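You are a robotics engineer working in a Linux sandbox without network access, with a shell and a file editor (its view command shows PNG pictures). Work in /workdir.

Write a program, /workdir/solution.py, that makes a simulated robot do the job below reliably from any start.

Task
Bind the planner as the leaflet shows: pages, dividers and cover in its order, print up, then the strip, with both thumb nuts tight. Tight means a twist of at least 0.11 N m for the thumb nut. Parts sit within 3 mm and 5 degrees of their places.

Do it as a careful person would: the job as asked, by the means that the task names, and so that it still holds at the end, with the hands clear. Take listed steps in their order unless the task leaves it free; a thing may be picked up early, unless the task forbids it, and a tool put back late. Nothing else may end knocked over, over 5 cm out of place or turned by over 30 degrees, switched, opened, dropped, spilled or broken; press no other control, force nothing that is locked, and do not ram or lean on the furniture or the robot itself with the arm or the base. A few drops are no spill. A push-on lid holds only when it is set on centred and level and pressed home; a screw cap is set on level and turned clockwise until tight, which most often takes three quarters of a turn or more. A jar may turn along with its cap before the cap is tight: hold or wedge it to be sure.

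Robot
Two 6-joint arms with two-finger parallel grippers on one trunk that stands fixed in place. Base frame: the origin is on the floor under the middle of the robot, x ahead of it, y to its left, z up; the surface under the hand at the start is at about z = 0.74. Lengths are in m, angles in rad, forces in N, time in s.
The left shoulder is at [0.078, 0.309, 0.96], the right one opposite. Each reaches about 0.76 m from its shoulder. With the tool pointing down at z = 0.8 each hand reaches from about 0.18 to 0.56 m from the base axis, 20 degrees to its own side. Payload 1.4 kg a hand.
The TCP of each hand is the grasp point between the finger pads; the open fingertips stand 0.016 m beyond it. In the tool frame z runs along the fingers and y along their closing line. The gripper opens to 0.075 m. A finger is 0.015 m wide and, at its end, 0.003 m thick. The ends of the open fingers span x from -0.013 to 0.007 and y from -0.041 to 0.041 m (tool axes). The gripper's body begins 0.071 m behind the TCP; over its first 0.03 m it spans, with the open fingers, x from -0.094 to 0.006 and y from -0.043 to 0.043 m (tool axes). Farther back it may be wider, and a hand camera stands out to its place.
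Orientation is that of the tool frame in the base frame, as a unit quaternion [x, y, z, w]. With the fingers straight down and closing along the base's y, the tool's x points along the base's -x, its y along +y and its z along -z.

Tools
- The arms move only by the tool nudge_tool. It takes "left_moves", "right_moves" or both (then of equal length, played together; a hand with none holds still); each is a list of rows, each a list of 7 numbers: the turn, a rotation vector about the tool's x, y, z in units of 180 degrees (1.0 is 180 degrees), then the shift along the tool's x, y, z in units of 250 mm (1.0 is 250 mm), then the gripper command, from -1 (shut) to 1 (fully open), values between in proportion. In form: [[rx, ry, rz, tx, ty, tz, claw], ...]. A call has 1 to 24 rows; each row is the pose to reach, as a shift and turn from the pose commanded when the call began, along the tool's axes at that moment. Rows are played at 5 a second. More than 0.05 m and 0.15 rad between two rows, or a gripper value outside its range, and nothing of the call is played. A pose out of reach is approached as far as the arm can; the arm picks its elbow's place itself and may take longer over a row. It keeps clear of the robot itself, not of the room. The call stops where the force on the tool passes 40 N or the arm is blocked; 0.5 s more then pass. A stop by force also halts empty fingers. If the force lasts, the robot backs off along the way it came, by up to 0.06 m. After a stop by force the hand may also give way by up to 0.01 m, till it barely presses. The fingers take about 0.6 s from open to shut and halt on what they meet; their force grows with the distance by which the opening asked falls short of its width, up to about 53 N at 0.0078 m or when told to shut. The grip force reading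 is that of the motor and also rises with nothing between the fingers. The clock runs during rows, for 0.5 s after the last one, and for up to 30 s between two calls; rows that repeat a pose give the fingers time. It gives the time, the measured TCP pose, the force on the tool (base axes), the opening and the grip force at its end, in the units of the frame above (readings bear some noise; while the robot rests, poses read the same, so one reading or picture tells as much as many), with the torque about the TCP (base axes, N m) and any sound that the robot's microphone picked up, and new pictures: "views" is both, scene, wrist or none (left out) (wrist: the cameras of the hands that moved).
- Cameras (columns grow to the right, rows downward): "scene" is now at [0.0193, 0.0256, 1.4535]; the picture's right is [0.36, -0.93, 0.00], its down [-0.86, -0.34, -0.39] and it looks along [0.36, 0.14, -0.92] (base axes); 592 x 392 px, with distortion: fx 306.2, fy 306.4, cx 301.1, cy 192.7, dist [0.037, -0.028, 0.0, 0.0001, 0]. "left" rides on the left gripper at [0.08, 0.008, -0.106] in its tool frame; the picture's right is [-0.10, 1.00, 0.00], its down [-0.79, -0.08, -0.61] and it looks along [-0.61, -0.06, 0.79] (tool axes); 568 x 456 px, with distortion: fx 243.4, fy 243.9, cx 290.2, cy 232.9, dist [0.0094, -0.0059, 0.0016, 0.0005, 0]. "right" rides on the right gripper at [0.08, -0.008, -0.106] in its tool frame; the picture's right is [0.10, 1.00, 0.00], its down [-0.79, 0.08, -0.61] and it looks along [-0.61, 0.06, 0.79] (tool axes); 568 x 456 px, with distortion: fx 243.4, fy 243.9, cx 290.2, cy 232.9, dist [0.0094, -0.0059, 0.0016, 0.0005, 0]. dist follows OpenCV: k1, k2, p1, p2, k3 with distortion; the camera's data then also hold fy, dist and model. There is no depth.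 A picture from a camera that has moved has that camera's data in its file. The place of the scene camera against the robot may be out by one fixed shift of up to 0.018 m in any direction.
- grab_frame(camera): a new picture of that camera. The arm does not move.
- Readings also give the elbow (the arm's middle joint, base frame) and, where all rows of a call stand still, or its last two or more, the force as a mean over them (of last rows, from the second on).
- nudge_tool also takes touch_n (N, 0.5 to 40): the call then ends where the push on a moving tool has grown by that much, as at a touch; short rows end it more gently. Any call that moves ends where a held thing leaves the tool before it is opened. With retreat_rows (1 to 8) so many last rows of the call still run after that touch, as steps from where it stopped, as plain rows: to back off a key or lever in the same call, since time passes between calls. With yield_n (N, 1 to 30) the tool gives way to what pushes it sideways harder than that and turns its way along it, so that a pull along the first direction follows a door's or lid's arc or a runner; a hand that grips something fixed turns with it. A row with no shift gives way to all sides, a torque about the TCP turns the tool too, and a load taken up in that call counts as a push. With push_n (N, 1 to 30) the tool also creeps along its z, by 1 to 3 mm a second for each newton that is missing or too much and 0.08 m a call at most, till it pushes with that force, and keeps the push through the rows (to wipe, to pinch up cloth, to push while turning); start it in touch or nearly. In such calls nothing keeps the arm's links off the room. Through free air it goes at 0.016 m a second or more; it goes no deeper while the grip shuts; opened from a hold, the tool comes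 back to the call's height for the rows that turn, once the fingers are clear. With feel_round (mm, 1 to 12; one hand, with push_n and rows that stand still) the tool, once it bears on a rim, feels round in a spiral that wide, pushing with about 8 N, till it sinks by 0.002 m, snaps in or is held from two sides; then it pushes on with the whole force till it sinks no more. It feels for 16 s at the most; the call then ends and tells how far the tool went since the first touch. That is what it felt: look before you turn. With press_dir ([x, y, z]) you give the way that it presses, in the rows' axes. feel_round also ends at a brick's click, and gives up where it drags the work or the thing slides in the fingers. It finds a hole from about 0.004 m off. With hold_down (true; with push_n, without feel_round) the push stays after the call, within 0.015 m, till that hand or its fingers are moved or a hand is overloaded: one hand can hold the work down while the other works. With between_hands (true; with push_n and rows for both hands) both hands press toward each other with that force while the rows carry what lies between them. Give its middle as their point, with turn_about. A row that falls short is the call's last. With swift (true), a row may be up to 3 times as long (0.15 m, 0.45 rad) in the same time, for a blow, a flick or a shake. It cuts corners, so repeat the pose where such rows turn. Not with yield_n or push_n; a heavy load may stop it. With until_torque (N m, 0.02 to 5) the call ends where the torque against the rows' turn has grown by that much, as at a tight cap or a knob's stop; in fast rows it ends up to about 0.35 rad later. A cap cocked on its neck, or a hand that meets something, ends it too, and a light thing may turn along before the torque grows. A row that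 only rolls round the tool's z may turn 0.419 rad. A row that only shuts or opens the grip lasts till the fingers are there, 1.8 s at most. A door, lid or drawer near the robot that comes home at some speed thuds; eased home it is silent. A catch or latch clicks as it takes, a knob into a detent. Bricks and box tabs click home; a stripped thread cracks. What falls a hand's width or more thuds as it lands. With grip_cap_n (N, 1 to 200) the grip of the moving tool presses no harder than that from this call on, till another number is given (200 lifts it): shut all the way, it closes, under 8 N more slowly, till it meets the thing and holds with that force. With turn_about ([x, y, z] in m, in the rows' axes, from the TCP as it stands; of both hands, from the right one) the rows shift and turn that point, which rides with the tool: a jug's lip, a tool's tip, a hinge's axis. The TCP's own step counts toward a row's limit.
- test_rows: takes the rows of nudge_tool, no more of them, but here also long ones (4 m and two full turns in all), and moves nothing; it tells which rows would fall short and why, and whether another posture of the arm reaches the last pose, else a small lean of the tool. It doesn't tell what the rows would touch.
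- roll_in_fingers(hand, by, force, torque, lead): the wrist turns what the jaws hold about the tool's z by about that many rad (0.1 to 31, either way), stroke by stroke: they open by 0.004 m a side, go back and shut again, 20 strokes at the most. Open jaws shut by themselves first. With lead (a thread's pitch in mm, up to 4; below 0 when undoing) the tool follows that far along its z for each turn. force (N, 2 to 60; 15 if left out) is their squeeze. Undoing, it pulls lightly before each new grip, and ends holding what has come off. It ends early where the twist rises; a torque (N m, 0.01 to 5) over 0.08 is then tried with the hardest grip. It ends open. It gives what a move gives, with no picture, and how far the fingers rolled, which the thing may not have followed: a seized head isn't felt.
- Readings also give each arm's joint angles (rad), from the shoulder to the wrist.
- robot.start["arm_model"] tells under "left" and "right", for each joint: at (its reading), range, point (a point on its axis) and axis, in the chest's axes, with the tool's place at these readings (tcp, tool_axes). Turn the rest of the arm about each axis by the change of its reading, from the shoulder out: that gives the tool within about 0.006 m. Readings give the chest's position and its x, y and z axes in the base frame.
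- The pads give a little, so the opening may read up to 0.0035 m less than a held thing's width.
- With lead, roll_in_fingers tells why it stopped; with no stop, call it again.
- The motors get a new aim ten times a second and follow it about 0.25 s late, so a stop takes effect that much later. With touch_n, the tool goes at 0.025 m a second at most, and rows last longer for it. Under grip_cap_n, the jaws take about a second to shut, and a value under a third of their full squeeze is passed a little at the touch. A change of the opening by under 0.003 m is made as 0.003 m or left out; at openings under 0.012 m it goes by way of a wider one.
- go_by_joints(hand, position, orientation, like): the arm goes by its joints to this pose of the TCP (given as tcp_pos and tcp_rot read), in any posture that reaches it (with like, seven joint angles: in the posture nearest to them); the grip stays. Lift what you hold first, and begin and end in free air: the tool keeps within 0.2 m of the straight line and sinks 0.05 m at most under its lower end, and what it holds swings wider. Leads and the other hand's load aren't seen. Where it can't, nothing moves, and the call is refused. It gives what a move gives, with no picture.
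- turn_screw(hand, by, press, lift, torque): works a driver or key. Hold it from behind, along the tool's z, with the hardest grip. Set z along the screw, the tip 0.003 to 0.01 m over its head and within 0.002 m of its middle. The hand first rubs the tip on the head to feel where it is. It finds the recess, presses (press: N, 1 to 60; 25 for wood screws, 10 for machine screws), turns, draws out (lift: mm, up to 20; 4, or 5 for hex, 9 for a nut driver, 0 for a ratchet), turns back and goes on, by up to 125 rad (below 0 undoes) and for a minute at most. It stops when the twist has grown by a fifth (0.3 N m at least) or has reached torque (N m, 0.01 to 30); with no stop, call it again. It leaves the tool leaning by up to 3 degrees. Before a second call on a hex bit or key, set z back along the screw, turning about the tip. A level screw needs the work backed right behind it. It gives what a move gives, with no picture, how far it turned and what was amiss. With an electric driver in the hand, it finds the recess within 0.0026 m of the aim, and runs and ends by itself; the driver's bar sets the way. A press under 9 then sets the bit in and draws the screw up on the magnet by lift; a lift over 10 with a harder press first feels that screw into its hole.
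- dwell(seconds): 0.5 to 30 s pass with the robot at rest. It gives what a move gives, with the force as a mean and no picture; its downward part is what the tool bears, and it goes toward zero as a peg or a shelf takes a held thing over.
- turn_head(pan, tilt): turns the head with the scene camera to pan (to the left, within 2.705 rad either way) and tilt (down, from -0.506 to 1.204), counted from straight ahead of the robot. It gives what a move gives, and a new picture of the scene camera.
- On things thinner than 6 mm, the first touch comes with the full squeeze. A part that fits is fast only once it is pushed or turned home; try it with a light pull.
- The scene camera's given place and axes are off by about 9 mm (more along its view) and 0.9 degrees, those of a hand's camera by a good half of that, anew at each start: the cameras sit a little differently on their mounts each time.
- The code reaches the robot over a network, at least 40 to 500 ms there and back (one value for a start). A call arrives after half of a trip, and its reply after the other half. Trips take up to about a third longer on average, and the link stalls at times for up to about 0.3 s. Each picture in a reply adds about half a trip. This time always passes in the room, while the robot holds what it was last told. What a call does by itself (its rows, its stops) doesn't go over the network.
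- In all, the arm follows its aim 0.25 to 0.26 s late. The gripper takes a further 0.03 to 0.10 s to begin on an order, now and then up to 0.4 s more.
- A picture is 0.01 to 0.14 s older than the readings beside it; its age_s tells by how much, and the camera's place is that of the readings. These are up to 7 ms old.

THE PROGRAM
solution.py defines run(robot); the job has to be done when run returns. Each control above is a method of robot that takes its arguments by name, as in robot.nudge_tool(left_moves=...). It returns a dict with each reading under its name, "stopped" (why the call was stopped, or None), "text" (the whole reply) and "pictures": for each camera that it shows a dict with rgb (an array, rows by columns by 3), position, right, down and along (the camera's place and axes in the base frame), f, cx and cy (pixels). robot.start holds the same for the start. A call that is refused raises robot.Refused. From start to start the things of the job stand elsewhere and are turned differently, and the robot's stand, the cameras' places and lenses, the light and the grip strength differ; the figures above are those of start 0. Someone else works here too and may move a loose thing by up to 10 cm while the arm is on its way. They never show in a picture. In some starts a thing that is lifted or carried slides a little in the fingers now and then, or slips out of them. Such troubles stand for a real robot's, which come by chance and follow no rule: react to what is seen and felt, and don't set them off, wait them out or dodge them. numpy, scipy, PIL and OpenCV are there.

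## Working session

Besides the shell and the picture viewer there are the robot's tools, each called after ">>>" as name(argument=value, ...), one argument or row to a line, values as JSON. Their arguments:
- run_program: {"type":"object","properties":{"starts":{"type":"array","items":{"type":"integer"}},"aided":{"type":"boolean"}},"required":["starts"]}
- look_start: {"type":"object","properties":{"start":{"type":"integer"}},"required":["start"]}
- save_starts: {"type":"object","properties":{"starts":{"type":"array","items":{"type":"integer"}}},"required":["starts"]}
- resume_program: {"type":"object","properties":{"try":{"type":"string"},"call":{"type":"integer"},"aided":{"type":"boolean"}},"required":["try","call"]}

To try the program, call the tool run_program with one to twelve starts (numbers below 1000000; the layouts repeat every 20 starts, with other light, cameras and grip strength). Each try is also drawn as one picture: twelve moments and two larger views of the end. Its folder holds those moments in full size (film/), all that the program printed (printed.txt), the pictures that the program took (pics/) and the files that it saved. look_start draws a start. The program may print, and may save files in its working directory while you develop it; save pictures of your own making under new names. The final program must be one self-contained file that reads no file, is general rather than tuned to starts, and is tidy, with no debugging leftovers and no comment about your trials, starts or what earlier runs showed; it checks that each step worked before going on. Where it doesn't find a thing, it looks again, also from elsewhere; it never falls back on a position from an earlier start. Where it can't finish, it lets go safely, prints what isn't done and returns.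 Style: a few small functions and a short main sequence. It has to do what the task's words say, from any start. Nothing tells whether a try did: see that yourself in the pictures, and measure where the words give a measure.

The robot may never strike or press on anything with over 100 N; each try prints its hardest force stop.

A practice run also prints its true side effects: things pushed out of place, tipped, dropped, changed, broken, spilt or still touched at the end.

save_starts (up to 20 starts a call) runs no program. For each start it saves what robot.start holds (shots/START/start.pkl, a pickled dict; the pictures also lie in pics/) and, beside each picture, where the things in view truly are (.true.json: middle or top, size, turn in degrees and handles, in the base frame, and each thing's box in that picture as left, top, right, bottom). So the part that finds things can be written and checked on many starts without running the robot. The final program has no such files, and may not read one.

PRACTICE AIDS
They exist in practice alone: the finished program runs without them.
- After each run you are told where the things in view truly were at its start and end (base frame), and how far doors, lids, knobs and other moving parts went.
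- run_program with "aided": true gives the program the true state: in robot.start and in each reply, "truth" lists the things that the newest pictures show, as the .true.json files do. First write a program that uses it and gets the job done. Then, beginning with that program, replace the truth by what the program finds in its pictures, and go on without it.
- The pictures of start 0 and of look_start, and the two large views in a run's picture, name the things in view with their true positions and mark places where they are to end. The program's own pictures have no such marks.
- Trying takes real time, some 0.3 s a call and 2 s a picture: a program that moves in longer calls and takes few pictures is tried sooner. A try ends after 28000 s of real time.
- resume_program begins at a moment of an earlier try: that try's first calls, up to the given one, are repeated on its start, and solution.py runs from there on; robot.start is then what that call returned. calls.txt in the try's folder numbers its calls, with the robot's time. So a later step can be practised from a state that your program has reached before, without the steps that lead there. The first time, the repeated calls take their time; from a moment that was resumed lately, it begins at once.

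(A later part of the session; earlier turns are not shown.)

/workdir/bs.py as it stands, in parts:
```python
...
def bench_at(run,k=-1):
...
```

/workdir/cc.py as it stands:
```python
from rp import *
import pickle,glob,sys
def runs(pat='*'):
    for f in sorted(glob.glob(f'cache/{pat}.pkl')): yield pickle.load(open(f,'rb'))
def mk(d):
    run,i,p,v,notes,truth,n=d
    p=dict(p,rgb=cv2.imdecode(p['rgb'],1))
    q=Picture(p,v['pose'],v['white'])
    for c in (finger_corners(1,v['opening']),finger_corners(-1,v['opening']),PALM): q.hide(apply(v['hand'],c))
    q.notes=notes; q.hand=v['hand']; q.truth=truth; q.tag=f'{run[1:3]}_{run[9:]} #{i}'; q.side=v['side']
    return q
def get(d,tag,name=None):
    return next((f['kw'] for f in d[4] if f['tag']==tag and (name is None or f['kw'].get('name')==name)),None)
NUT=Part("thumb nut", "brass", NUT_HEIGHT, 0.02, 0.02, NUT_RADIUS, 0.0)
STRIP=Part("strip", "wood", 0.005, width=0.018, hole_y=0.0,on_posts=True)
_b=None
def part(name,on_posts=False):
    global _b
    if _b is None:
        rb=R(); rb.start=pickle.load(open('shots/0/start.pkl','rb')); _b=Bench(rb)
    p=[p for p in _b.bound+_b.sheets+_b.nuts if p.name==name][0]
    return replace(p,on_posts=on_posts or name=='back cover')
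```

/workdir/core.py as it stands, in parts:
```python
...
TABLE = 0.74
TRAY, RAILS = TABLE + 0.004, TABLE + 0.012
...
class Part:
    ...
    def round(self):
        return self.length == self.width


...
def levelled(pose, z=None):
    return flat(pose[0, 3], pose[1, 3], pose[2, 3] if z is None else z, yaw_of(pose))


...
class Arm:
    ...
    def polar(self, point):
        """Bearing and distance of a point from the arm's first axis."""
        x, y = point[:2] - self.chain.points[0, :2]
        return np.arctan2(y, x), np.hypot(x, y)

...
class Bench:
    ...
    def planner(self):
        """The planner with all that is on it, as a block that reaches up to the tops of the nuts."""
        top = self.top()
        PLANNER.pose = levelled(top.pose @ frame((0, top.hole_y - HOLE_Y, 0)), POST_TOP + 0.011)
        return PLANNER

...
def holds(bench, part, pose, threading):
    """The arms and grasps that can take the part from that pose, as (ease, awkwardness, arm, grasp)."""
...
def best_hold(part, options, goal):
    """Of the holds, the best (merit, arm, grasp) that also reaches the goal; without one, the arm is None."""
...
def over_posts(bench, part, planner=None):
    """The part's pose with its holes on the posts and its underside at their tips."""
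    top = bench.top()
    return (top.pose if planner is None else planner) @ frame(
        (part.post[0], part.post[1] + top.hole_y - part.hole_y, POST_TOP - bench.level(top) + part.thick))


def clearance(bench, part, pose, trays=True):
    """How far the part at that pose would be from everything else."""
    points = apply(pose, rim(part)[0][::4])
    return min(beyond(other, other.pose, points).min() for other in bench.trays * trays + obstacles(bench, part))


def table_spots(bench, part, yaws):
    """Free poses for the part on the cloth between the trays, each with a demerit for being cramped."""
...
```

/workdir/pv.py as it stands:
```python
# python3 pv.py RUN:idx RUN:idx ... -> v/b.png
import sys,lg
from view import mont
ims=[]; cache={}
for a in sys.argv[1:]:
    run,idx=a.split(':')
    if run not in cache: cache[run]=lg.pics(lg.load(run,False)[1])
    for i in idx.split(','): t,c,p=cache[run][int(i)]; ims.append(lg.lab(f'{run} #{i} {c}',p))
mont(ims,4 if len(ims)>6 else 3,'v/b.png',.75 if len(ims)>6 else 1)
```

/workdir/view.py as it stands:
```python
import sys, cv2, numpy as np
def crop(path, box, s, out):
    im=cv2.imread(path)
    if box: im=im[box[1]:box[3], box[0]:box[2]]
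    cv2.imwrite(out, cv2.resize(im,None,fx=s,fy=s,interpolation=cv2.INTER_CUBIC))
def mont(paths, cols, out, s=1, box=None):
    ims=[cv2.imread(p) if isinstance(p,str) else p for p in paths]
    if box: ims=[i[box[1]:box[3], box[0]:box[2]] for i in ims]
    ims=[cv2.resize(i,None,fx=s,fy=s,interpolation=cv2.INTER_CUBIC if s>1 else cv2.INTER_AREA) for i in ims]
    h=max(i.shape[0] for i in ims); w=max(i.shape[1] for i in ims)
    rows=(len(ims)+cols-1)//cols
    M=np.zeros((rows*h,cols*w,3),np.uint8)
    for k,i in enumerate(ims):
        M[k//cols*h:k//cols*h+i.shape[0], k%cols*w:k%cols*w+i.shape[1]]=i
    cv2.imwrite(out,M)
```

View /workdir/v/b.png

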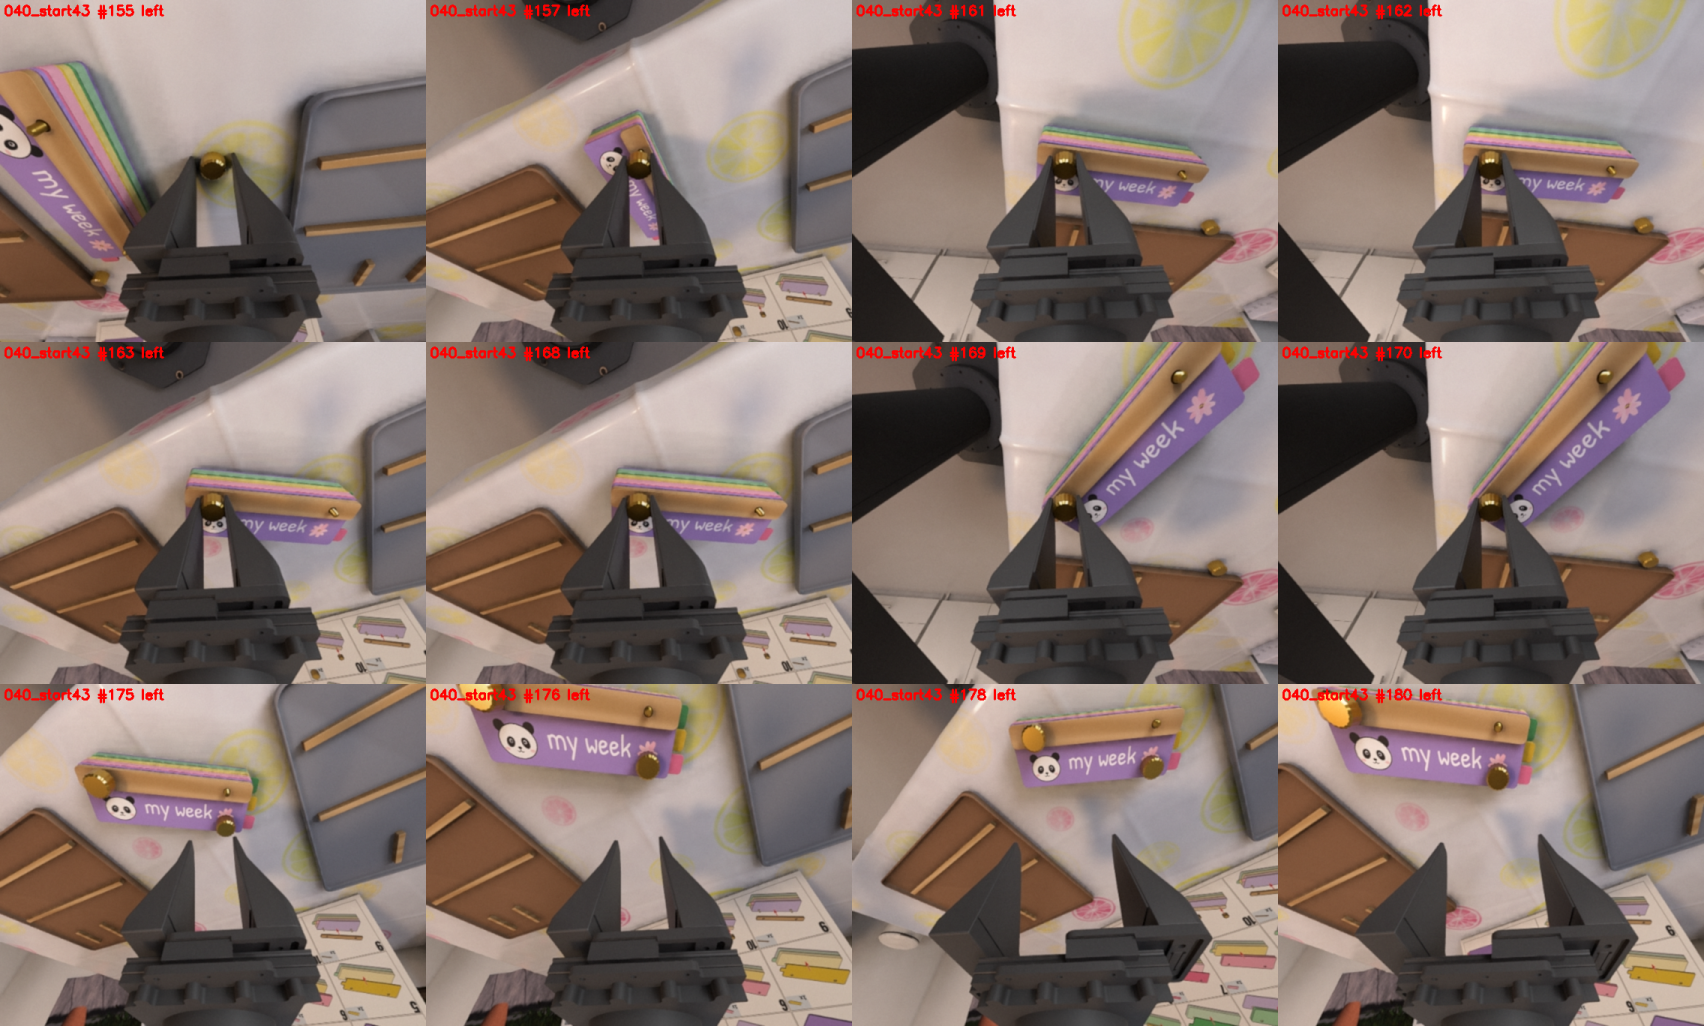

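```bash
cd /workdir && rm -f v/b.png; python3 pv.py 040_start48:192,193,194,195,205,206,207,215; cat bs.py; cat src/20_vision* | sed -n 1,330p
```

```text
# bench from the k-th state note of a run
from cc import *
def bench_at(run,k=-1):
    st,log=lg.load(run,False); rb=R(); rb.start=st; b=Bench(rb)
    S=[e['kw']['bench'] for e in log if e.get('tag')=='state'][k]
    for a,d in zip(b.arms,S['arms']):
        for key in ('offsets','base','white','eye','trim','caution'): setattr(a,key,d[key])
    for p,d in zip(b.bound[:1]+b.sheets+b.nuts,S['parts']): vars(p).update(d)
    b.bound+=[p for p in b.sheets if p.on_posts]; b.trays=[Part(**t) for t in S['trays']]; b.vacant=S['vacant']
    return b


# ---------------------------------------------------------------- pictures

def camera_pose(shot):
    return frame(shot["position"], squared_up([shot["right"], shot["down"], shot["along"]]))


class Picture:
    """One picture with the camera's pose, its colours and the pixels that are hidden by the hand."""

    def __init__(self, shot, pose, white=None):
        self.rgb, self.pose = shot["rgb"].astype(np.float32), pose
        self.focal, self.middle = np.array([shot["f"], shot["fy"]]), np.array([shot["cx"], shot["cy"]])
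        self.lens = np.array(shot["dist"], float)
        self.free = np.ones(self.rgb.shape[:2], np.float32)
        self.white = white

    def project(self, points):
        p = apply(inverse(self.pose), points)
        depth = np.maximum(p[..., 2], 1e-3)
        x, y = p[..., 0] / depth, p[..., 1] / depth
        k1, k2, p1, p2, k3 = self.lens
        r = np.minimum(x * x + y * y, 2.5)
        gain = 1 + r * (k1 + r * (k2 + r * k3))
        bent = [x * gain + 2 * p1 * x * y + p2 * (r + 2 * x * x), y * gain + p1 * (r + 2 * y * y) + 2 * p2 * x * y]
        return np.stack(bent, -1) * self.focal + self.middle

    def hide(self, corners, margin=3):
        ahead = corners[apply(inverse(self.pose), corners)[:, 2] > 0.01]
        if len(ahead):
            hull = cv2.convexHull(np.clip(self.project(ahead), -3000, 3000).round().astype(np.int32))
            cv2.fillConvexPoly(self.free, hull, 0)
            cv2.polylines(self.free, [hull], True, 0, 2 * margin)

    def find_white(self):
        """The colour of the table cloth in this picture."""
        pixels = self.project(grid(np.array([0.45, 0.15]), 0.6, 0.005, TABLE) * (0.35, 1, 1) + (0.3, 0, 0))
        rgb = sample(self.rgb, pixels)[sample(self.free, pixels) > 0.9]
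        rgb = rgb[rgb.max(1) < 250]
        return np.median(rgb[rgb.min(1) >= np.percentile(rgb.min(1), 80)], 0)

    def tint_of(self, rgb):
        log = np.log(np.float32(rgb / self.white) + 0.03)
        return np.stack([log[..., 0] - log[..., 1], log[..., 2] - log[..., 1], log.max(-1)], -1)

    def tints(self):
        return self.tint_of(cv2.GaussianBlur(self.rgb, (0, 0), 0.7))

    def odds(self):
        """For each tint, how likely each pixel is to show it, allowing for colours that are washed out by glare."""
        red, blue, light = np.array(list(TINTS.values())).T
        logs = np.c_[red, 0 * red, blue]
        colours = self.white * (np.exp(logs + (light - logs.max(1))[:, None]) - 0.03)
        weights, distance = np.float32((25, 25, 5)), np.float32(30)
        seen = self.tints.reshape(-1, 3) * weights
        for glare in (0.0, 0.15, 0.3, 0.45, 0.6, 0.75):
            known = self.tint_of(np.minimum(colours * np.exp(glare), 255)) * weights
            squares = (known ** 2).sum(1)[:, None] - 2 * known @ seen.T + np.einsum("ij,ij->i", seen, seen)
            distance = np.minimum(distance, np.sqrt(abs(squares)) + 5 * glare)
        odds = np.exp(-distance)
        return dict(zip(TINTS, (odds / (odds.sum(0) + 1e-5)).reshape(-1, *self.free.shape)))

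    def likeness(self, tint):
        """For each pixel, from 0 to 1, how much it looks like that tint rather than any other."""
        if tint == "brass":
            return np.clip(-0.7 - 2 * self.tints[..., 1], 0, 1)
        if tint != "wood":
            return self.odds[tint]
        brownish, light = self.odds["wood"] + self.odds["brown"], self.tints[..., 2]
        around = (cv2.blur(brownish * light, (71, 71)) + 0.3 * TINTS["brown"][2]) / (cv2.blur(brownish, (71, 71)) + 0.3)
        return brownish * np.clip(0.1 + 3.5 * (light - around), 0.2, 1)


def sample(image, pixels):
    places = np.clip(pixels, -9, 2000).astype(np.float32).reshape(len(pixels), -1, 2)
    return cv2.remap(image, places, None, cv2.INTER_LINEAR).reshape(pixels.shape[:-1] + image.shape[2:])


def grid(middle, radius, spacing, z):
    ticks = np.arange(-radius, radius, spacing)
    x, y = np.meshgrid(middle[0] + ticks, middle[1] + ticks)
    return np.dstack([x, y, np.full_like(x, z)])


def beyond(part, pose, points):
    """How far the points lie outside the part's outline; below zero inside it."""
    local = abs(apply(inverse(pose), points)[..., :2]) - (part.length / 2, part.width / 2) + part.corner
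    return np.linalg.norm(np.maximum(local, 0), axis=-1) + np.minimum(local.max(-1), 0) - part.corner


@functools.cache
def outline_kernel(part, yaw, spacing):
    """Weights that add up a part's face and take off the band around it."""
    half = int((part.length / 2 + 0.017) / spacing)
    outside = beyond(part, flat(0, 0, 0, yaw), grid((spacing / 2,) * 2, (half + 0.5) * spacing - 1e-6, spacing, 0))
    face, band = outside < -0.002 * part.round, (outside > 0.002) & (outside < 0.010)
    return np.float32(face / face.sum() - band / band.sum())


def find_shapes(picture, part, middle, radius, z, count=1):
    """The best places (score, level pose) for the part's outline within a radius; either way round."""
    spacing = 0.0025 if radius < 0.15 or part.width < 0.03 else 0.005
    points = grid(middle, radius + 0.09, spacing, z)
    likeness, pixels = picture.likeness(part.tint), picture.project(points)
    evidence = sample(likeness, pixels)
    if part.round:
        evidence = np.minimum(evidence, sample(likeness, picture.project(points - (0, 0, 0.8 * part.thick))))
    evidence = (evidence - 0.5) * sample(picture.free, pixels)
    yaws = np.radians(np.arange(0, 180, 180 if part.round else 4))
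    scores = np.array([cv2.filter2D(evidence, -1, outline_kernel(part, yaw, spacing), borderType=cv2.BORDER_CONSTANT)
                       for yaw in yaws])
    best, yaws = scores.max(0), yaws[scores.argmax(0)]
    best[(np.linalg.norm(points[..., :2] - middle, axis=2) > radius) | (points[..., 0] > FAR_EDGE)] = -1
    found = []
    for _ in range(count):
        at = np.unravel_index(best.argmax(), best.shape)
        found.append((float(best[at]), flat(*points[at], yaws[at])))
        best[np.linalg.norm(points - points[at], axis=2) < (0.018 if part.round else 0.05)] = -1
    return found


def rim(part):
    """Points on the edge of the part's top face, and the outward direction at each."""
    if part.round:
        return part.corner * circle(40) - (0, 0, CHAMFER), circle(40)
    x, y = part.length / 2 - part.corner, part.width / 2 - part.corner
    rows = [(u, s * y, 0, s) for s in (1, -1) for u in np.linspace(-x, x, 40)]
    rows += [(s * x, v, s, 0) for s in (1, -1) for v in np.linspace(-y, y, int(part.width / 0.0025))]
    rows += [(s * x, t * y, s * np.cos(a), t * np.sin(a))
             for s in (1, -1) for t in (1, -1) for a in (0.3, 0.65, 0.95, 1.3)]
    rows = np.array(rows)
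    normals = np.c_[rows[:, 2:], np.zeros(len(rows))]
    return np.c_[rows[:, :2], np.zeros(len(rows))] + part.corner * normals, normals


def holes(part):
    return np.zeros((1, 3)) if part.round else np.array([(s * HOLE_X, part.hole_y, 0) for s in (-1, 1)])


def circle(count):
    angles = np.arange(count) * 2 * np.pi / count
    return np.c_[np.cos(angles), np.sin(angles), np.zeros(count)]


def hole_rims(part):
    ring = circle(16)
    return np.vstack([hole + HOLE_RADIUS * ring for hole in holes(part)]), np.vstack([-ring, -ring])


def facing(picture, pose, points, normals):
    return ((apply(inverse(pose), picture.pose[:3, 3]) - points) * normals).sum(1) > 0


def find_edges(picture, image, pose, points, normals, reach):
    """Looks across each edge point for the steepest change nearby; gives its pixel, direction and strength."""
    pixels = picture.project(apply(pose, points))
    tangent = picture.project(apply(pose, points + 1e-3 * np.cross((0, 0, 1), normals))) - pixels
    tangent /= np.linalg.norm(tangent, axis=1)[:, None] + 1e-9
    out = tangent[:, ::-1] * (1, -1)
    out *= np.sign(((picture.project(apply(pose, points + 1e-3 * normals)) - pixels) * out).sum(1))[:, None]
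    ticks = np.arange(-reach - 2, reach + 2.01, 0.25)
    line = pixels[:, None] + ticks[:, None] * out[:, None]
    profile = sum(sample(image, line + k * tangent[:, None]) for k in (-0.7, 0, 0.7)) / 3
    slope = 4 * gaussian_filter1d(profile, 2.0, axis=1, order=1)
    steep = np.linalg.norm(slope, axis=2) if slope.ndim == 3 else np.maximum(-slope, 0)
    steep *= sample(picture.free, line) > 0.99
    peak = (steep >= np.roll(steep, 1, 1)) & (steep > np.roll(steep, -1, 1)) & (abs(ticks) <= reach)
    k = np.clip((steep * peak * np.exp(-(ticks / reach) ** 2)).argmax(1), 1, len(ticks) - 2)
    before, here, after = (steep[np.arange(len(k)), k + d] for d in (-1, 0, 1))
    shift = ticks[k] + 0.25 * np.clip(0.5 * (before - after) / np.minimum(before - 2 * here + after, -1e-6), -1, 1)
    seen = sample(picture.free, pixels) > 0.99
    return pixels + shift[:, None] * out, out, here * (before > 0) * (after > 0) * peak.any(1) * seen


def settle(picture, pose, expected, spread, points, pixels, out, weights, slack):
    """The pose that puts the points on the found edges, held toward the expected pose within the spread."""
    def misses(p):
        return ((picture.project(apply(p, points)) - pixels) * out).sum(1)

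    for _ in range(5):
        miss = misses(pose)
        slopes = np.array([misses(pose @ step_of(1e-5 * e)) - miss for e in np.eye(6)]).T / 1e-5
        trust = weights / (1 + (miss / slack) ** 2) / (0.6 + slack) ** 2
        pull = numbers_of(inverse(pose) @ expected) / np.square(spread)
        normal = slopes.T @ (slopes * trust[:, None]) + np.diag(1 / np.square(spread))
        pose = pose @ step_of(np.linalg.solve(normal, pull - slopes.T @ (trust * miss)))
    return pose, misses(pose)


def spreads(side, height, tilt, yaw):
    return np.array([side, side, height, tilt, tilt, yaw])


def fit_colour(picture, part, expected, spread, reaches, flank):
    """Fits the outline to the patch of the part's colour, which takes in that much of the sides in view."""
    pose, likeness = expected, picture.likeness(part.tint)
    points, normals = rim(part)
    for reach in reaches:
        shape = points - np.outer(facing(picture, pose, points, normals), (0, 0, flank))
        pixels, out, strength = find_edges(picture, likeness, pose, shape, normals, reach)
        pose, _ = settle(picture, pose, expected, spread, shape, pixels, out, 1.0 * (strength > 0.06), reach / 4)
    return pose


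def fit_edges(picture, part, pose, expected, spread):
    """Refines the pose on the top face's edges. Gives it with the share of seen edge points that agree."""
    points, normals = rim(part)
    if not part.on_posts:
        points, normals = (np.vstack(pair) for pair in zip((points, normals), hole_rims(part)))
    for reach in (2.5, 1.5):
        top, foot = (picture.project(apply(pose, points - (0, 0, z))) for z in (0, part.thick))
        pixels, out, _ = find_edges(picture, picture.rgb, pose, points, normals, reach)
        flank = facing(picture, pose, points, normals) * abs(((foot - top) * out).sum(1))
        shape = points - np.outer((flank > 0) & (flank < 2.5), (0, 0, part.thick / 2))
        pixels, out, strength = find_edges(picture, picture.rgb, pose, shape, normals, reach)
        weights = (strength > 4) / (1 + np.minimum(flank, 2))
        pose, miss = settle(picture, pose, expected, spread, shape, pixels, out, weights, 0.35)
    seen = sample(picture.free, top) > 0.99
    return pose, ((abs(miss) < 0.8) & (strength > 4)).sum() / max(seen.sum(), 20)


def nut_edges(picture, pose):
    """Points on those edges of the nut that the camera sees, and the outward direction at each."""
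    camera = apply(inverse(pose), picture.pose[:3, 3])
    ring = circle(40) @ turn((0, 0, np.arctan2(camera[1], camera[0]))).T
    edges = [(NUT_RADIUS - CHAMFER, 0, ring), (NUT_RADIUS, CHAMFER, ring[(ring + (0, 0, 0.8)) @ camera > 0]),
             (NUT_RADIUS, NUT_HEIGHT, ring[np.r_[-9:10]])]
    edges += [(NUT_RADIUS, depth, ring[[10, 30]]) for depth in np.linspace(0.003, 0.012, 6)]
    return np.vstack([r * ways - (0, 0, depth) for r, depth, ways in edges]), np.vstack([ways for *_, ways in edges])


def fit_nut(picture, nut, expected, height, reaches):
    """Fits the upright nut to its patch of brass, then to its edges; its height may be off by about that much."""
    spread = spreads(0.01, height, 0.001, 0.001)
    rough = fit_colour(picture, nut, expected, spread, reaches, nut.thick - CHAMFER)
    (points, normals), ray = nut_edges(picture, rough), (rough - picture.pose)[:3, 3]
    shifts, fits = [*CHAMFER * circle(6), *np.outer((0, height, -height), ray / ray[2])], []
    for pose in [expected] + [frame(way) @ rough for way in shifts]:
        for reach in (1.5, 1.2):
            pixels, out, strength = find_edges(picture, picture.rgb, pose, points, normals, reach)
            pose, miss = settle(picture, pose, expected, spread, points, pixels, out, 1.0 * (strength > 4), 0.5)
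        fits.append((np.sqrt(strength) * (strength > 4) * (abs(miss) < 0.8), pose))
    agreement, pose = max(fits, key=lambda fit: fit[0].sum())
    seen = sample(picture.free, picture.project(apply(pose, points))).sum()
    brass = sample(picture.likeness(nut.tint), picture.project(apply(pose, points * (0.5, 0.5, 0)))).mean()
    return pose, min(1.0, 1.5 * brass, 1.2 * np.count_nonzero(agreement) / max(seen, 40))


def fit_part(picture, part, expected, spread, reaches=(20, 12, 6, 3)):
    """The part's pose near the expected one, and the share of its edge that agrees with the picture."""
    if part.round:
        return fit_nut(picture, part, expected, spread[2], reaches)
    fits = []
    for flank in (part.thick, 0.0, 0.01):
        start = fit_colour(picture, part, expected, spread, reaches, flank)
        fits.append(fit_edges(picture, part, start, expected, spread))
        if fits[-1][1] > 0.93:
            break
    return max(fits, key=lambda fit: fit[1])


def fit_best(picture, part, guesses, spread, reaches=(12, 6, 3)):
    return max((fit_part(picture, part, guess, spread, reaches) for guess in guesses), key=lambda fit: fit[1])


def find_post(picture, strip, hole):
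    """Where the post stands in the strip's hole, told by the dark spot that is its flat tip."""
    points = grid(hole, 0.008, 0.0002, 0.0075)
    light = np.log(sample(picture.rgb, picture.project(apply(strip.pose, points))).sum(2) + 20)
    light = np.minimum(light, np.median(light))
    spot = cv2.GaussianBlur(light, (0, 0), 12) - cv2.GaussianBlur(light, (0, 0), 4)
    spot *= np.exp(-(np.linalg.norm(points[..., :2] - hole, axis=2) / 0.0022) ** 6)
    note('post', strength=spot.max(), off=points[np.unravel_index(spot.argmax(), spot.shape)][:2] - hole)
    return tuple(points[np.unravel_index(spot.argmax(), spot.shape)][:2] if spot.max() > 0.12 else hole)


def face_colours(picture, part, pose):
    face = grid((0, 0), 0.5, 0.02, 0) * (part.length - 0.02, part.width - 0.008, 0)
    pixels = picture.project(apply(pose, face))
    return sample(picture.rgb, pixels)[sample(picture.free, pixels) > 0.99]


def shows_print(picture, part, pose):
    """Whether there is white print on the part's face."""
    rgb = face_colours(picture, part, pose)
    rgb = rgb / np.median(rgb, 0)
    return np.mean((rgb[:, 1] > 1.2 * rgb[:, 2]) & (rgb[:, 2] > 0.95)) > 0.04


def hole_marks(picture, part, pose):
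    """How clearly the holes, or the posts that stand in them, show where the pose puts them."""
    if part.on_posts:
        spots = np.array([hole + (0, 0, z) for hole in holes(part) for z in np.linspace(0.002, 0.03, 6)])
        brass = np.clip(-0.2 - 2 * picture.tints[..., 1], 0, 1) * picture.free
        return sample(brass, picture.project(apply(pose, spots))).mean()
    face = np.median(face_colours(picture, part, pose), 0)
    spots = holes(part)[:, None] + np.vstack([0.0008 * circle(8), 0.006 * circle(8)])
    pixels = picture.project(apply(pose, spots))
    odd = np.linalg.norm(sample(picture.rgb, pixels) - face, axis=2) / np.linalg.norm(face)
    return np.mean((odd[:, :8].mean(1) - odd[:, 8:].mean(1)) * sample(picture.free, pixels).min(1))


def box(pose, part, grow=0.0):
    """The corners of the part at that pose."""
    halves = (part.length / 2 + grow, part.width / 2 + grow)
    return apply(pose, [(x * halves[0], y * halves[1], z) for x in (1, -1) for y in (1, -1) for z in (0, -part.thick)])


def finger_corners(side, opening):
    """The corners of one finger in the hand's frame."""
    rows = [(0.006, 0, 0), (0.006, 0.003, 0), (-0.004, 0, 0), (-0.004, 0.003, 0), (-0.05, 0, -0.048),
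            (-0.09, 0, -0.08), (0.006, 0, -0.085), (0.006, 0.032, -0.072), (-0.05, 0.032, -0.072)]
    return (np.array(rows) + (0, opening / 2, 0)) * (1, side, 1)


PALM = np.array([(x, y, z) for x in (0.008, -0.094) for y in (0.075, -0.075) for z in (-0.082, -0.125)])


def find_tip(brightest, near):
    """The pixel of a dark fingertip that points up in the picture."""
    left, top = (near - 24).astype(int)
    patch = cv2.resize(brightest[top:top + 56, left:left + 48], None, fx=4, fy=4, interpolation=cv2.INTER_CUBIC)
    finger, ground = np.percentile(patch[-40:], 15), np.percentile(patch[:100], 50)
    _, labels = cv2.connectedComponents(np.uint8(patch < 0.5 * (finger + ground)))
    rows, columns = np.nonzero(labels == np.bincount(labels[-1][labels[-1] > 0], minlength=2).argmax())
    return (np.array([columns[rows < rows.min() + 5].mean(), rows.min()]) + 0.5) / 4 - 0.5 + (left, top)
```

View /workdir/v/b.png

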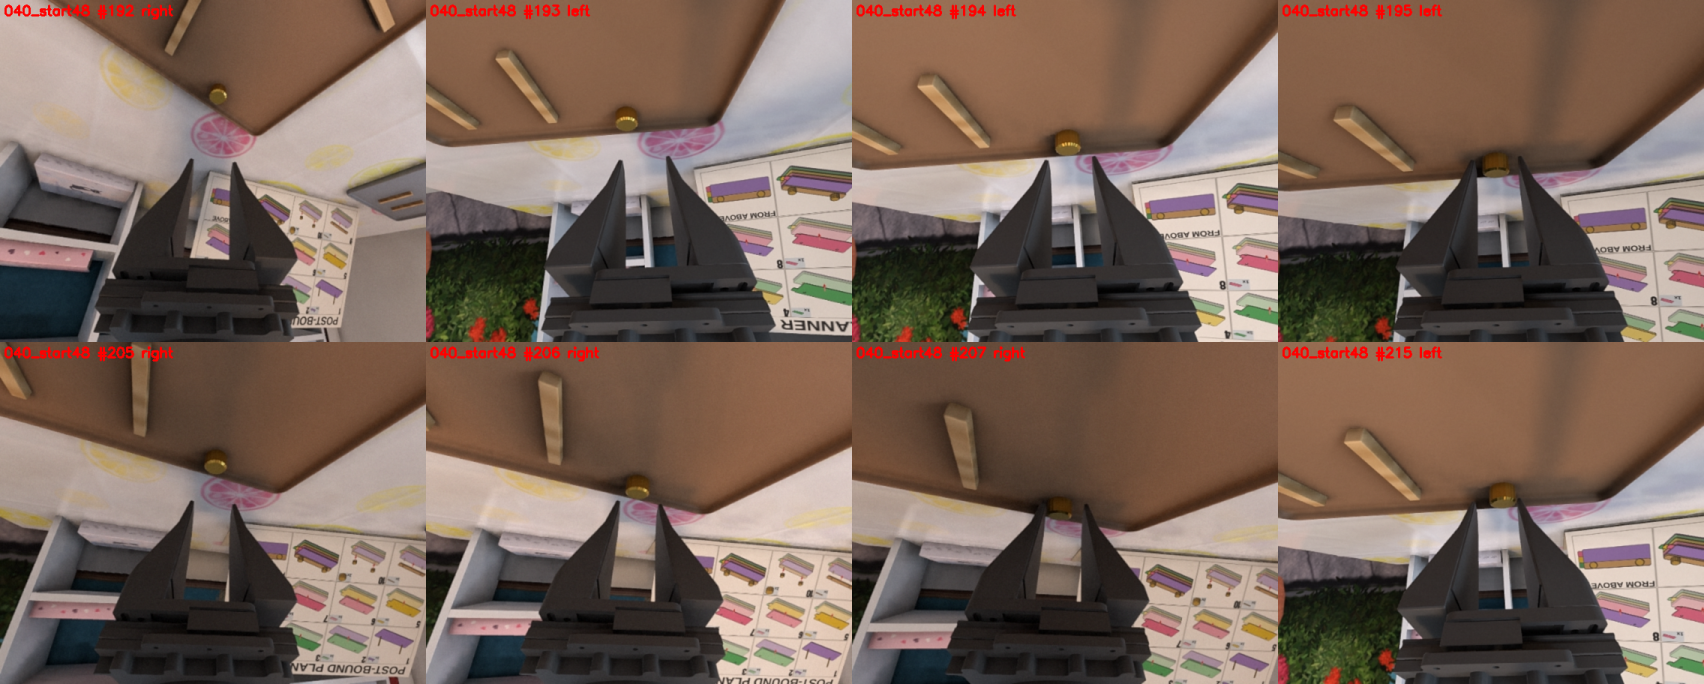

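```bash
cd /workdir && cat t69.py; cat cc.py | head -30; grep -l "lost hold" runs/0[34]*/printed.txt | while read f; do echo $f $(grep -h "lost hold" $f); done; ls runs | wc -l; ls -d runs/03[1-9]* runs/04* | sed 's/runs\///' | tr '\n' ' '
```

```text
import lg,sys,numpy as np
for run in sys.argv[1:]:
    st,log=lg.load(run,False); n=0; g=None; seen=set()
    for i,e in enumerate(log):
        if e['call']!='note':
            n+=1
            if g and not g.get('lost'):
                r=e['r']; s=g['side']
                if s+'_opening' in r and (r[s+'_opening']<g['op']-.003 or 'left the' in (r.get('stopped') or '') or 'slip' in (r.get('stopped') or '')):
                    g['lost']=1; print(run[1:3],run[-2:],n,g['name'],'calls after grip',n-g['n'],'dt %.1f'%(r['t']-g['t']),'tcp',np.round(r[s+'_tcp_pos'],3),'from',np.round(g['pos'],3),(r.get('stopped') or '')[:70])
                elif s+'_opening' in r and r[s+'_opening']>g['op']+.004: g=None
            last=e
        elif e['tag']=='gripped':
            s=[k[:-6] for k in last['kw'] if k.endswith('_moves')][0]
            g=dict(name=e['kw']['name'],op=e['kw']['opening'],side=s,n=n,t=last['r']['t'],pos=last['r'][s+'_tcp_pos'])
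        elif e['tag']=='load' and (np.linalg.norm(e['kw']['slip'][:3])>.004 or np.linalg.norm(e['kw']['slip'][3:])>.1) and (run,g and g['n']) not in seen:
            seen.add((run,g and g['n'])); print('   slide',run[1:3],run[-2:],n,e['kw']['name'],n-g['n'] if g else '',np.round(e['kw']['slip']*1e3))
from rp import *
import pickle,glob,sys
def runs(pat='*'):
    for f in sorted(glob.glob(f'cache/{pat}.pkl')): yield pickle.load(open(f,'rb'))
def mk(d):
    run,i,p,v,notes,truth,n=d
    p=dict(p,rgb=cv2.imdecode(p['rgb'],1))
    q=Picture(p,v['pose'],v['white'])
    for c in (finger_corners(1,v['opening']),finger_corners(-1,v['opening']),PALM): q.hide(apply(v['hand'],c))
    q.notes=notes; q.hand=v['hand']; q.truth=truth; q.tag=f'{run[1:3]}_{run[9:]} #{i}'; q.side=v['side']
    return q
def get(d,tag,name=None):
    return next((f['kw'] for f in d[4] if f['tag']==tag and (name is None or f['kw'].get('name')==name)),None)
NUT=Part("thumb nut", "brass", NUT_HEIGHT, 0.02, 0.02, NUT_RADIUS, 0.0)
STRIP=Part("strip", "wood", 0.005, width=0.018, hole_y=0.0,on_posts=True)
_b=None
def part(name,on_posts=False):
    global _b
    if _b is None:
        rb=R(); rb.start=pickle.load(open('shots/0/start.pkl','rb')); _b=Bench(rb)
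    p=[p for p in _b.bound+_b.sheets+_b.nuts if p.name==name][0]
    return replace(p,on_posts=on_posts or name=='back cover')
runs/037_start23/printed.txt Trying again: lost hold of the front cover. Trying again: lost hold of the front cover.
runs/037_start29/printed.txt Trying again: lost hold of the green pages.
runs/037_start36/printed.txt Trying again: lost hold of the pink divider. Trying again: lost hold of the strip.
runs/038_start20/printed.txt Trying again: lost hold of the back cover.
runs/038_start21/printed.txt Trying again: lost hold of the green divider. Trying again: lost hold of the green divider. Trying again: lost hold of the green divider. Trying again: lost hold of the green divider. Trying again: lost hold of the green divider. Trying again: lost hold of the green divider.
runs/038_start34/printed.txt Trying again: lost hold of the front cover.
runs/039_start23/printed.txt Trying again: lost hold of the back cover. Trying again: lost hold of the thumb nut. Trying again: lost hold of the thumb nut.
runs/040_start54/printed.txt Trying again: lost hold of the yellow divider.
94
031_start17 032_start17 033_start17 034_start17 035_start17 036_start0 037_start20 037_start21 037_start23 037_start24 037_start26 037_start27 037_start29 037_start31 037_start32 037_start34 037_start36 037_start39 038_start20 038_start21 038_start22 038_start23 038_start24 038_start25 038_start26 038_start28 038_start30 038_start33 038_start34 038_start39 039_start21 039_start23 039_start24 039_start28 040_start40 040_start41 040_start43 040_start44 040_start48 040_start54 
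```

```bash
cd /workdir && cat > t70.py <<'E'
from bs import *
b=bench_at('040_start44',-1)
nut=b.nuts[1] if not b.nuts[1].on_posts else b.nuts[0]
print([ (n.on_posts,n.pose[:3,3].round(3)) for n in b.nuts], b.planner().pose[:3,3], [t.pose[:2,3].round(3) for t in b.trays], [v[:3,3].round(3) for v in b.vacant])
goal=over_posts(b,nut)
first=holds(b,nut,nut.pose,False); print(len(first),[(round(e,2),round(c,2),a.side) for e,c,a,g in first[:3]])
second=[h for h in holds(b,nut,goal,True)]; print(len(second),[(round(e,2),round(c,2),a.side) for e,c,a,g in second[:3]])
second=[h for h in second if best_hold(nut,[h],goal)[1] is not None]; print(len(second))
spots=[(0.12, levelled(pose, TRAY + nut.thick)) for pose in b.vacant[:6]]+table_spots(b,nut,[0])
for d,p in spots:
    p=levelled(p,TABLE+nut.thick)
    print(round(d,2),p[:2,3].round(3),round(clearance(b,nut,p,trays=False),3),round(best_hold(nut,first,p)[0],2),round(best_hold(nut,second,p)[0],2),[round(a.polar(p[:3,3])[1],3) for a in b.arms])
E
python3 t70.py; cat src/10_head*
```

```text
[(True, array([0.368, 0.289, 0.798])), (False, array([ 0.534, -0.163,  0.755]))] [0.419 0.271 0.798] [array([0.518, 0.557]), array([0.51 , 0.045])] [array([0.461, 0.565, 0.761]), array([ 0.453, -0.061,  0.756]), array([0.45 , 0.478, 0.759]), array([0.454, 0.116, 0.753]), array([0.472, 0.654, 0.762]), array([0.454, 0.027, 0.754]), array([0.459, 0.008, 0.758])]
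225 [(0.25, np.float64(0.0), 'right'), (0.25, np.float64(0.0), 'right'), (0.25, np.float64(0.0), 'right')]
17 [(0.25, np.float64(0.41), 'left'), (0.25, np.float64(0.42), 'left'), (0.25, np.float64(0.42), 'left')]
17
0.12 [0.461 0.565] 0.257 -inf -inf [np.float64(0.48), np.float64(0.953)]
0.12 [ 0.453 -0.061] 0.295 0.25 -inf [np.float64(0.533), np.float64(0.46)]
0.12 [0.45  0.478] 0.169 -inf -0.16 [np.float64(0.428), np.float64(0.87)]
0.12 [0.454 0.116] 0.118 -inf -0.16 [np.float64(0.435), np.float64(0.573)]
0.12 [0.472 0.654] 0.345 -inf -inf [np.float64(0.543), np.float64(1.039)]
0.12 [0.454 0.027] 0.207 0.2 -inf [np.float64(0.479), np.float64(0.512)]
0.09 [0.424 0.211] 0.023 -inf -0.16 [np.float64(0.375), np.float64(0.627)]
0.07 [0.424 0.331] 0.022 -inf -0.16 [np.float64(0.365), np.float64(0.728)]
0 [0.424 0.361] 0.052 -inf -0.16 [np.float64(0.369), np.float64(0.754)]
0.05 [0.424 0.391] 0.082 -inf -0.16 [np.float64(0.375), np.float64(0.781)]
0.09 [0.454 0.211] 0.023 -inf -0.16 [np.float64(0.404), np.float64(0.645)]
0.07 [0.454 0.331] 0.022 -inf -0.16 [np.float64(0.395), np.float64(0.743)]
0 [0.454 0.361] 0.052 -inf -0.16 [np.float64(0.398), np.float64(0.769)]
0.07 [0.454 0.391] 0.082 -inf -0.16 [np.float64(0.404), np.float64(0.795)]
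0.09 [0.484 0.211] 0.023 -inf -0.16 [np.float64(0.433), np.float64(0.664)]
0.07 [0.484 0.331] 0.022 -inf -0.16 [np.float64(0.425), np.float64(0.76)]
0 [0.484 0.361] 0.052 -inf -0.16 [np.float64(0.428), np.float64(0.785)]
0.08 [0.484 0.391] 0.082 -inf -0.16 [np.float64(0.433), np.float64(0.81)]
0.09 [0.514 0.211] 0.025 -inf -0.31 [np.float64(0.463), np.float64(0.683)]
0.07 [0.514 0.331] 0.024 -inf -0.26 [np.float64(0.455), np.float64(0.777)]
0 [0.514 0.361] 0.053 -inf -0.3 [np.float64(0.458), np.float64(0.801)]
0.1 [0.514 0.391] 0.083 -inf -0.36 [np.float64(0.463), np.float64(0.826)]
0.09 [0.544 0.211] 0.042 -inf -inf [np.float64(0.492), np.float64(0.703)]
0.04 [0.544 0.241] 0.029 -inf -inf [np.float64(0.487), np.float64(0.725)]
0.05 [0.544 0.271] 0.028 -inf -inf [np.float64(0.485), np.float64(0.748)]
0.05 [0.544 0.301] 0.029 -inf -inf [np.float64(0.484), np.float64(0.771)]
0 [0.544 0.331] 0.041 -inf -inf [np.float64(0.485), np.float64(0.795)]
0 [0.544 0.361] 0.064 -inf -inf [np.float64(0.488), np.float64(0.819)]
0.1 [0.574 0.211] 0.067 -inf -inf [np.float64(0.522), np.float64(0.724)]
0 [0.574 0.241] 0.058 -inf -inf [np.float64(0.517), np.float64(0.746)]
0 [0.574 0.271] 0.058 -inf -inf [np.float64(0.515), np.float64(0.768)]
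0 [0.574 0.301] 0.058 -inf -inf [np.float64(0.514), np.float64(0.79)]
0 [0.574 0.331] 0.067 -inf -inf [np.float64(0.515), np.float64(0.813)]
0.01 [0.574 0.361] 0.084 -inf -inf [np.float64(0.517), np.float64(0.837)]
0.1 [0.604 0.211] 0.095 -inf -inf [np.float64(0.551), np.float64(0.746)]
0 [0.604 0.241] 0.088 -inf -inf [np.float64(0.547), np.float64(0.767)]
0 [0.604 0.271] 0.088 -inf -inf [np.float64(0.545), np.float64(0.788)]
0 [0.604 0.301] 0.088 -inf -inf [np.float64(0.544), np.float64(0.81)]
0 [0.604 0.331] 0.095 -inf -inf [np.float64(0.545), np.float64(0.833)]
0.03 [0.604 0.361] 0.107 -inf -inf [np.float64(0.547), np.float64(0.856)]
"""Binds the post-bound planner: threads pages, dividers, cover and strip on the posts and screws the nuts tight.

Poses are 4x4 matrices in the base frame. A part's frame lies in the middle of its top face, x along its
length and y toward its holes. A hand's frame has the tool's axes and lies between the fingertips.
"""
import functools
import itertools
from dataclasses import dataclass, field, replace

import cv2
import numpy as np
from scipy.ndimage import gaussian_filter1d
from scipy.optimize import least_squares
from scipy.spatial.transform import Rotation

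TABLE = 0.74
TRAY, RAILS = TABLE + 0.004, TABLE + 0.012
FAR_EDGE = 0.66
POST_TOP = TABLE + 0.0475
CLEAR = POST_TOP + 0.022
HOLE_X, HOLE_Y, HOLE_RADIUS = 0.052, 0.018, 0.003
NUT_HEIGHT, NUT_RADIUS, CHAMFER = 0.0135, 0.00968, 0.00155
OPEN, FULL_GRIP = 0.075, 55

# Colours against the white cloth: log(red / green), log(blue / green), log(brightness).
TINTS = {
    "pale green": (-0.26, -0.18, 0.0), "green": (-0.57, -0.46, -0.35),
    "pale yellow": (0.05, -0.44, 0.1), "yellow": (0.15, -1.15, 0.05),
    "pale pink": (0.27, 0.12, 0.05), "pink": (0.62, 0.23, -0.08),
    "purple": (0.18, 0.36, -0.1), "brown": (0.27, -0.29, -0.65), "wood": (0.27, -0.52, -0.25),
    "white": (0.0, 0.0, 0.0), "grey": (0.0, 0.02, -0.8),
}


@dataclass(eq=False)
class Part:
    name: str
    tint: str
    thick: float
    length: float = 0.150
    width: float = 0.056
    corner: float = 0.004
    hole_y: float = HOLE_Y
    post: tuple = (0.0, 0.0)
    misses: int = 0
    turned: float = 0.0
    printed: bool = False
    on_posts: bool = False
    tight: bool = False
    pose: np.ndarray = None
    tried: list = field(default_factory=list)

    @property
    def round(self):
        return self.length == self.width


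PLANNER = Part("planner", "purple", 0.05, length=0.174)


class Trouble(Exception):
    """A step did not work out and may be tried again."""


class Missing(Exception):
    """Something that the job needs is not to be had."""


# ---------------------------------------------------------------- geometry

def turn(vector):
    return cv2.Rodrigues(np.array(vector, float))[0]


def turn_of(matrix):
    return Rotation.from_matrix(matrix[:3, :3]).as_rotvec()


def frame(position=(0, 0, 0), axes=None):
    pose = np.eye(4)
    pose[:3, 3] = position
    if axes is not None:
        pose[:3, :3] = axes
    return pose


def inverse(pose):
    return frame(-pose[:3, :3].T @ pose[:3, 3], pose[:3, :3].T)


def step_of(numbers):
    """The pose given by a shift and a rotation vector."""
    return frame(numbers[:3], turn(numbers[3:6]))


def numbers_of(pose):
    return np.r_[pose[:3, 3], turn_of(pose)]


def apply(pose, points):
    return np.asarray(points) @ pose[:3, :3].T + pose[:3, 3]


def flat(x, y, z, yaw):
    return frame((x, y, z), turn((0, 0, yaw)))


def yaw_of(pose):
    return np.arctan2(pose[1, 0], pose[0, 0])


def tilt_of(pose):
    return np.arccos(min(1.0, abs(pose[2, 2])))


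def levelled(pose, z=None):
    return flat(pose[0, 3], pose[1, 3], pose[2, 3] if z is None else z, yaw_of(pose))


def raised(pose, height):
    return frame((0, 0, height)) @ pose


def apart(a, b):
    return np.linalg.norm(a[:2, 3] - b[:2, 3])


def between(a, b, share):
    swing = turn(share * turn_of(b[:3, :3] @ a[:3, :3].T))
    return frame(a[:3, 3] + share * (b[:3, 3] - a[:3, 3]), swing @ a[:3, :3])


def wrap(angle):
    return (angle + np.pi) % (2 * np.pi) - np.pi


def squared_up(axes):
    return Rotation.from_matrix(np.array(axes, float).T).as_matrix()


HALF_TURN = flat(0, 0, 0, np.pi)
JOINTS = [0, 1, 3, 4, 5, 6]


def same_way_round(pose, other):
    return pose if abs(wrap(yaw_of(pose) - yaw_of(other))) < np.pi / 2 else pose @ HALF_TURN


class Chain:
    """Kinematics of one arm: a turret, three joints in an upright plane, a sideways lean and a roll."""

    def __init__(self, model, chest):
        self.at = np.array(model["at"])[JOINTS]
        self.low, self.high = np.array(model["range"])[JOINTS].T
        self.points = np.array(model["point"])[JOINTS] + chest
        self.axes = np.array([a / np.linalg.norm(a) for a in np.array(model["axis"])[JOINTS]])
        self.home = frame(np.array(model["tcp"]) + chest, squared_up(model["tool_axes"]))
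        p = self.points
        wrist = p[5] + self.axes[5] * ((p[4] - p[5]) @ self.axes[5])
        self.wrist = apply(inverse(self.home), wrist)
        self.links = np.linalg.norm([(p[1] - p[0]) * (1, 1, 0), p[2] - p[1], p[3] - p[2], wrist - p[3]], axis=1)
        self.zero = self.angles(self.home)
        self.signs = np.array([np.sign(self.angles(self.forward(self.at + 0.05 * e)) - self.zero) @ e
                               for e in np.eye(6)])

    def forward(self, joints):
        pose = np.eye(4)
        for point, axis, angle in zip(self.points, self.axes, joints - self.at):
            swing = turn(axis * angle)
            pose = pose @ frame(point - swing @ point, swing)
        return pose @ self.home

    def angles(self, pose):
        offset, upper, fore, last = self.links
        wrist = apply(pose, self.wrist)
        dx, dy = wrist[:2] - self.points[0, :2]
        turret = np.arctan2(dy, dx)
        axes = turn((0, 0, -turret)) @ pose[:3, :3]
        dip = np.arctan2(axes[0, 2], axes[2, 2]) % (2 * np.pi)
        across = np.array([np.cos(dip), 0, -np.sin(dip)]) @ axes
        out = np.hypot(dx, dy) - offset - last * np.sin(dip)
        up = wrist[2] - self.points[1, 2] - last * np.cos(dip)
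        bend = np.arccos(np.clip((out ** 2 + up ** 2 - upper ** 2 - fore ** 2) / (2 * upper * fore), -1, 1))
        shoulder = np.arctan2(out, up) - np.arctan2(fore * np.sin(bend), upper + fore * np.cos(bend))
        lean = np.arcsin(np.clip(axes[1, 2], -1, 1))
        return np.array([turret, shoulder, bend, dip - shoulder - bend, lean, np.arctan2(across[1], across[0])])

    def backward(self, pose):
        return self.at + self.signs * (self.angles(pose) - self.zero)

    def room(self, joints):
        """How far (rad) the nearest joint is from its stop, or the elbow from being nearly straight."""
        bend = self.zero[2] + joints[2] - self.at[2]
        return min((joints - self.low).min(), (self.high - joints).min(), 0.5 * (bend - 0.15))
```

```bash
cd /workdir && python3 t69.py $(ls runs | grep -E '^0(37|38|39|40)_') 2>&1 | cut -c1-190
```

```text
   slide 37 20 336 pink divider 3 [  1.  -0.   5. -32.  11.  14.]
   slide 37 21 296 front cover 3 [ -1.   0.   7.   4.   7. -15.]
37 23 291 front cover calls after grip 1 dt 3.0 tcp [0.613 0.405 0.817] from [0.608 0.404 0.767] stopped in row 4 (left hand): the held thing left the tool; the comman
37 29 101 green pages calls after grip 1 dt 4.6 tcp [0.369 0.272 0.828] from [0.348 0.405 0.776] stopped in row 13 (left hand): the held thing left the tool; the comma
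   slide 37 29 122 green pages 2 [   1.    1.    1. -127.   34.    2.]
   slide 37 36 131 green divider 3 [  5.  -1.  -4.  17. -35.   4.]
37 36 323 pink divider calls after grip 1 dt 2.9 tcp [ 0.364 -0.083  0.826] from [ 0.361 -0.084  0.77 ] stopped in row 8 (left hand): the held thing left the tool; the comman
38 21 187 green divider calls after grip 59 dt 119.0 tcp [0.392 0.12  0.778] from [ 0.378 -0.218  0.771] stopped in row 10 (right hand): the held thing left the tool; the comm
38 21 205 green divider calls after grip 1 dt 2.9 tcp [0.425 0.139 0.818] from [0.424 0.139 0.768] stopped in row 5 (left hand): the held thing left the tool; the comman
38 21 220 green divider calls after grip 1 dt 2.3 tcp [0.431 0.141 0.818] from [0.429 0.142 0.768] stopped in row 4 (left hand): the held thing left the tool; the comman
38 21 235 green divider calls after grip 1 dt 2.2 tcp [0.436 0.144 0.819] from [0.434 0.143 0.768] stopped in row 5 (left hand): the held thing left the tool; the comman
38 21 250 green divider calls after grip 1 dt 2.2 tcp [0.439 0.142 0.82 ] from [0.438 0.142 0.768] stopped in row 5 (left hand): the held thing left the tool; the comman
38 21 265 green divider calls after grip 1 dt 2.3 tcp [0.444 0.143 0.822] from [0.443 0.143 0.768] stopped in row 5 (left hand): the held thing left the tool; the comman
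   slide 38 28 387 strip 21 [  -1.    1.    6.  -15. -122.   22.]
   slide 38 28 428 strip 17 [  0.  -1.  -4.   1.  67. -16.]
   slide 38 28 598 strip 45 [ -0.  -1.  -4.   1.  78. -19.]
   slide 38 28 641 strip 8 [ -2.   1.   4. -13. -84.  16.]
   slide 38 34 320 pink divider 3 [  2.  -0.   4. -19.  -2.  -2.]
   slide 39 21 260 green divider 51 [  -0.    1.    5.   90. -298.   27.]
39 23 80 back cover calls after grip 2 dt 8.5 tcp [0.388 0.08  0.772] from [0.475 0.058 0.762] stopped in row 7 (right hand): the held thing left the tool; the comma
   slide 39 28 168 green pages 66 [  0.  -0.  -2.  -1. 116.  -3.]
   slide 39 28 379 green pages 3 [ 0.  0. -7. -8. 15. -4.]
   slide 40 41 315 front cover 3 [ 0. -0.  4. -2.  0. -1.]
   slide 40 41 350 strip 3 [  1.   0.   4. -13. -11.   7.]
   slide 40 48 269 pink divider 3 [ 1. -0.  5. -7. -1. -4.]
40 54 179 yellow divider calls after grip 5 dt 12.1 tcp [0.426 0.23  0.806] from [0.342 0.006 0.77 ] stopped in row 10 (left hand): the held thing left the tool; the comma
```

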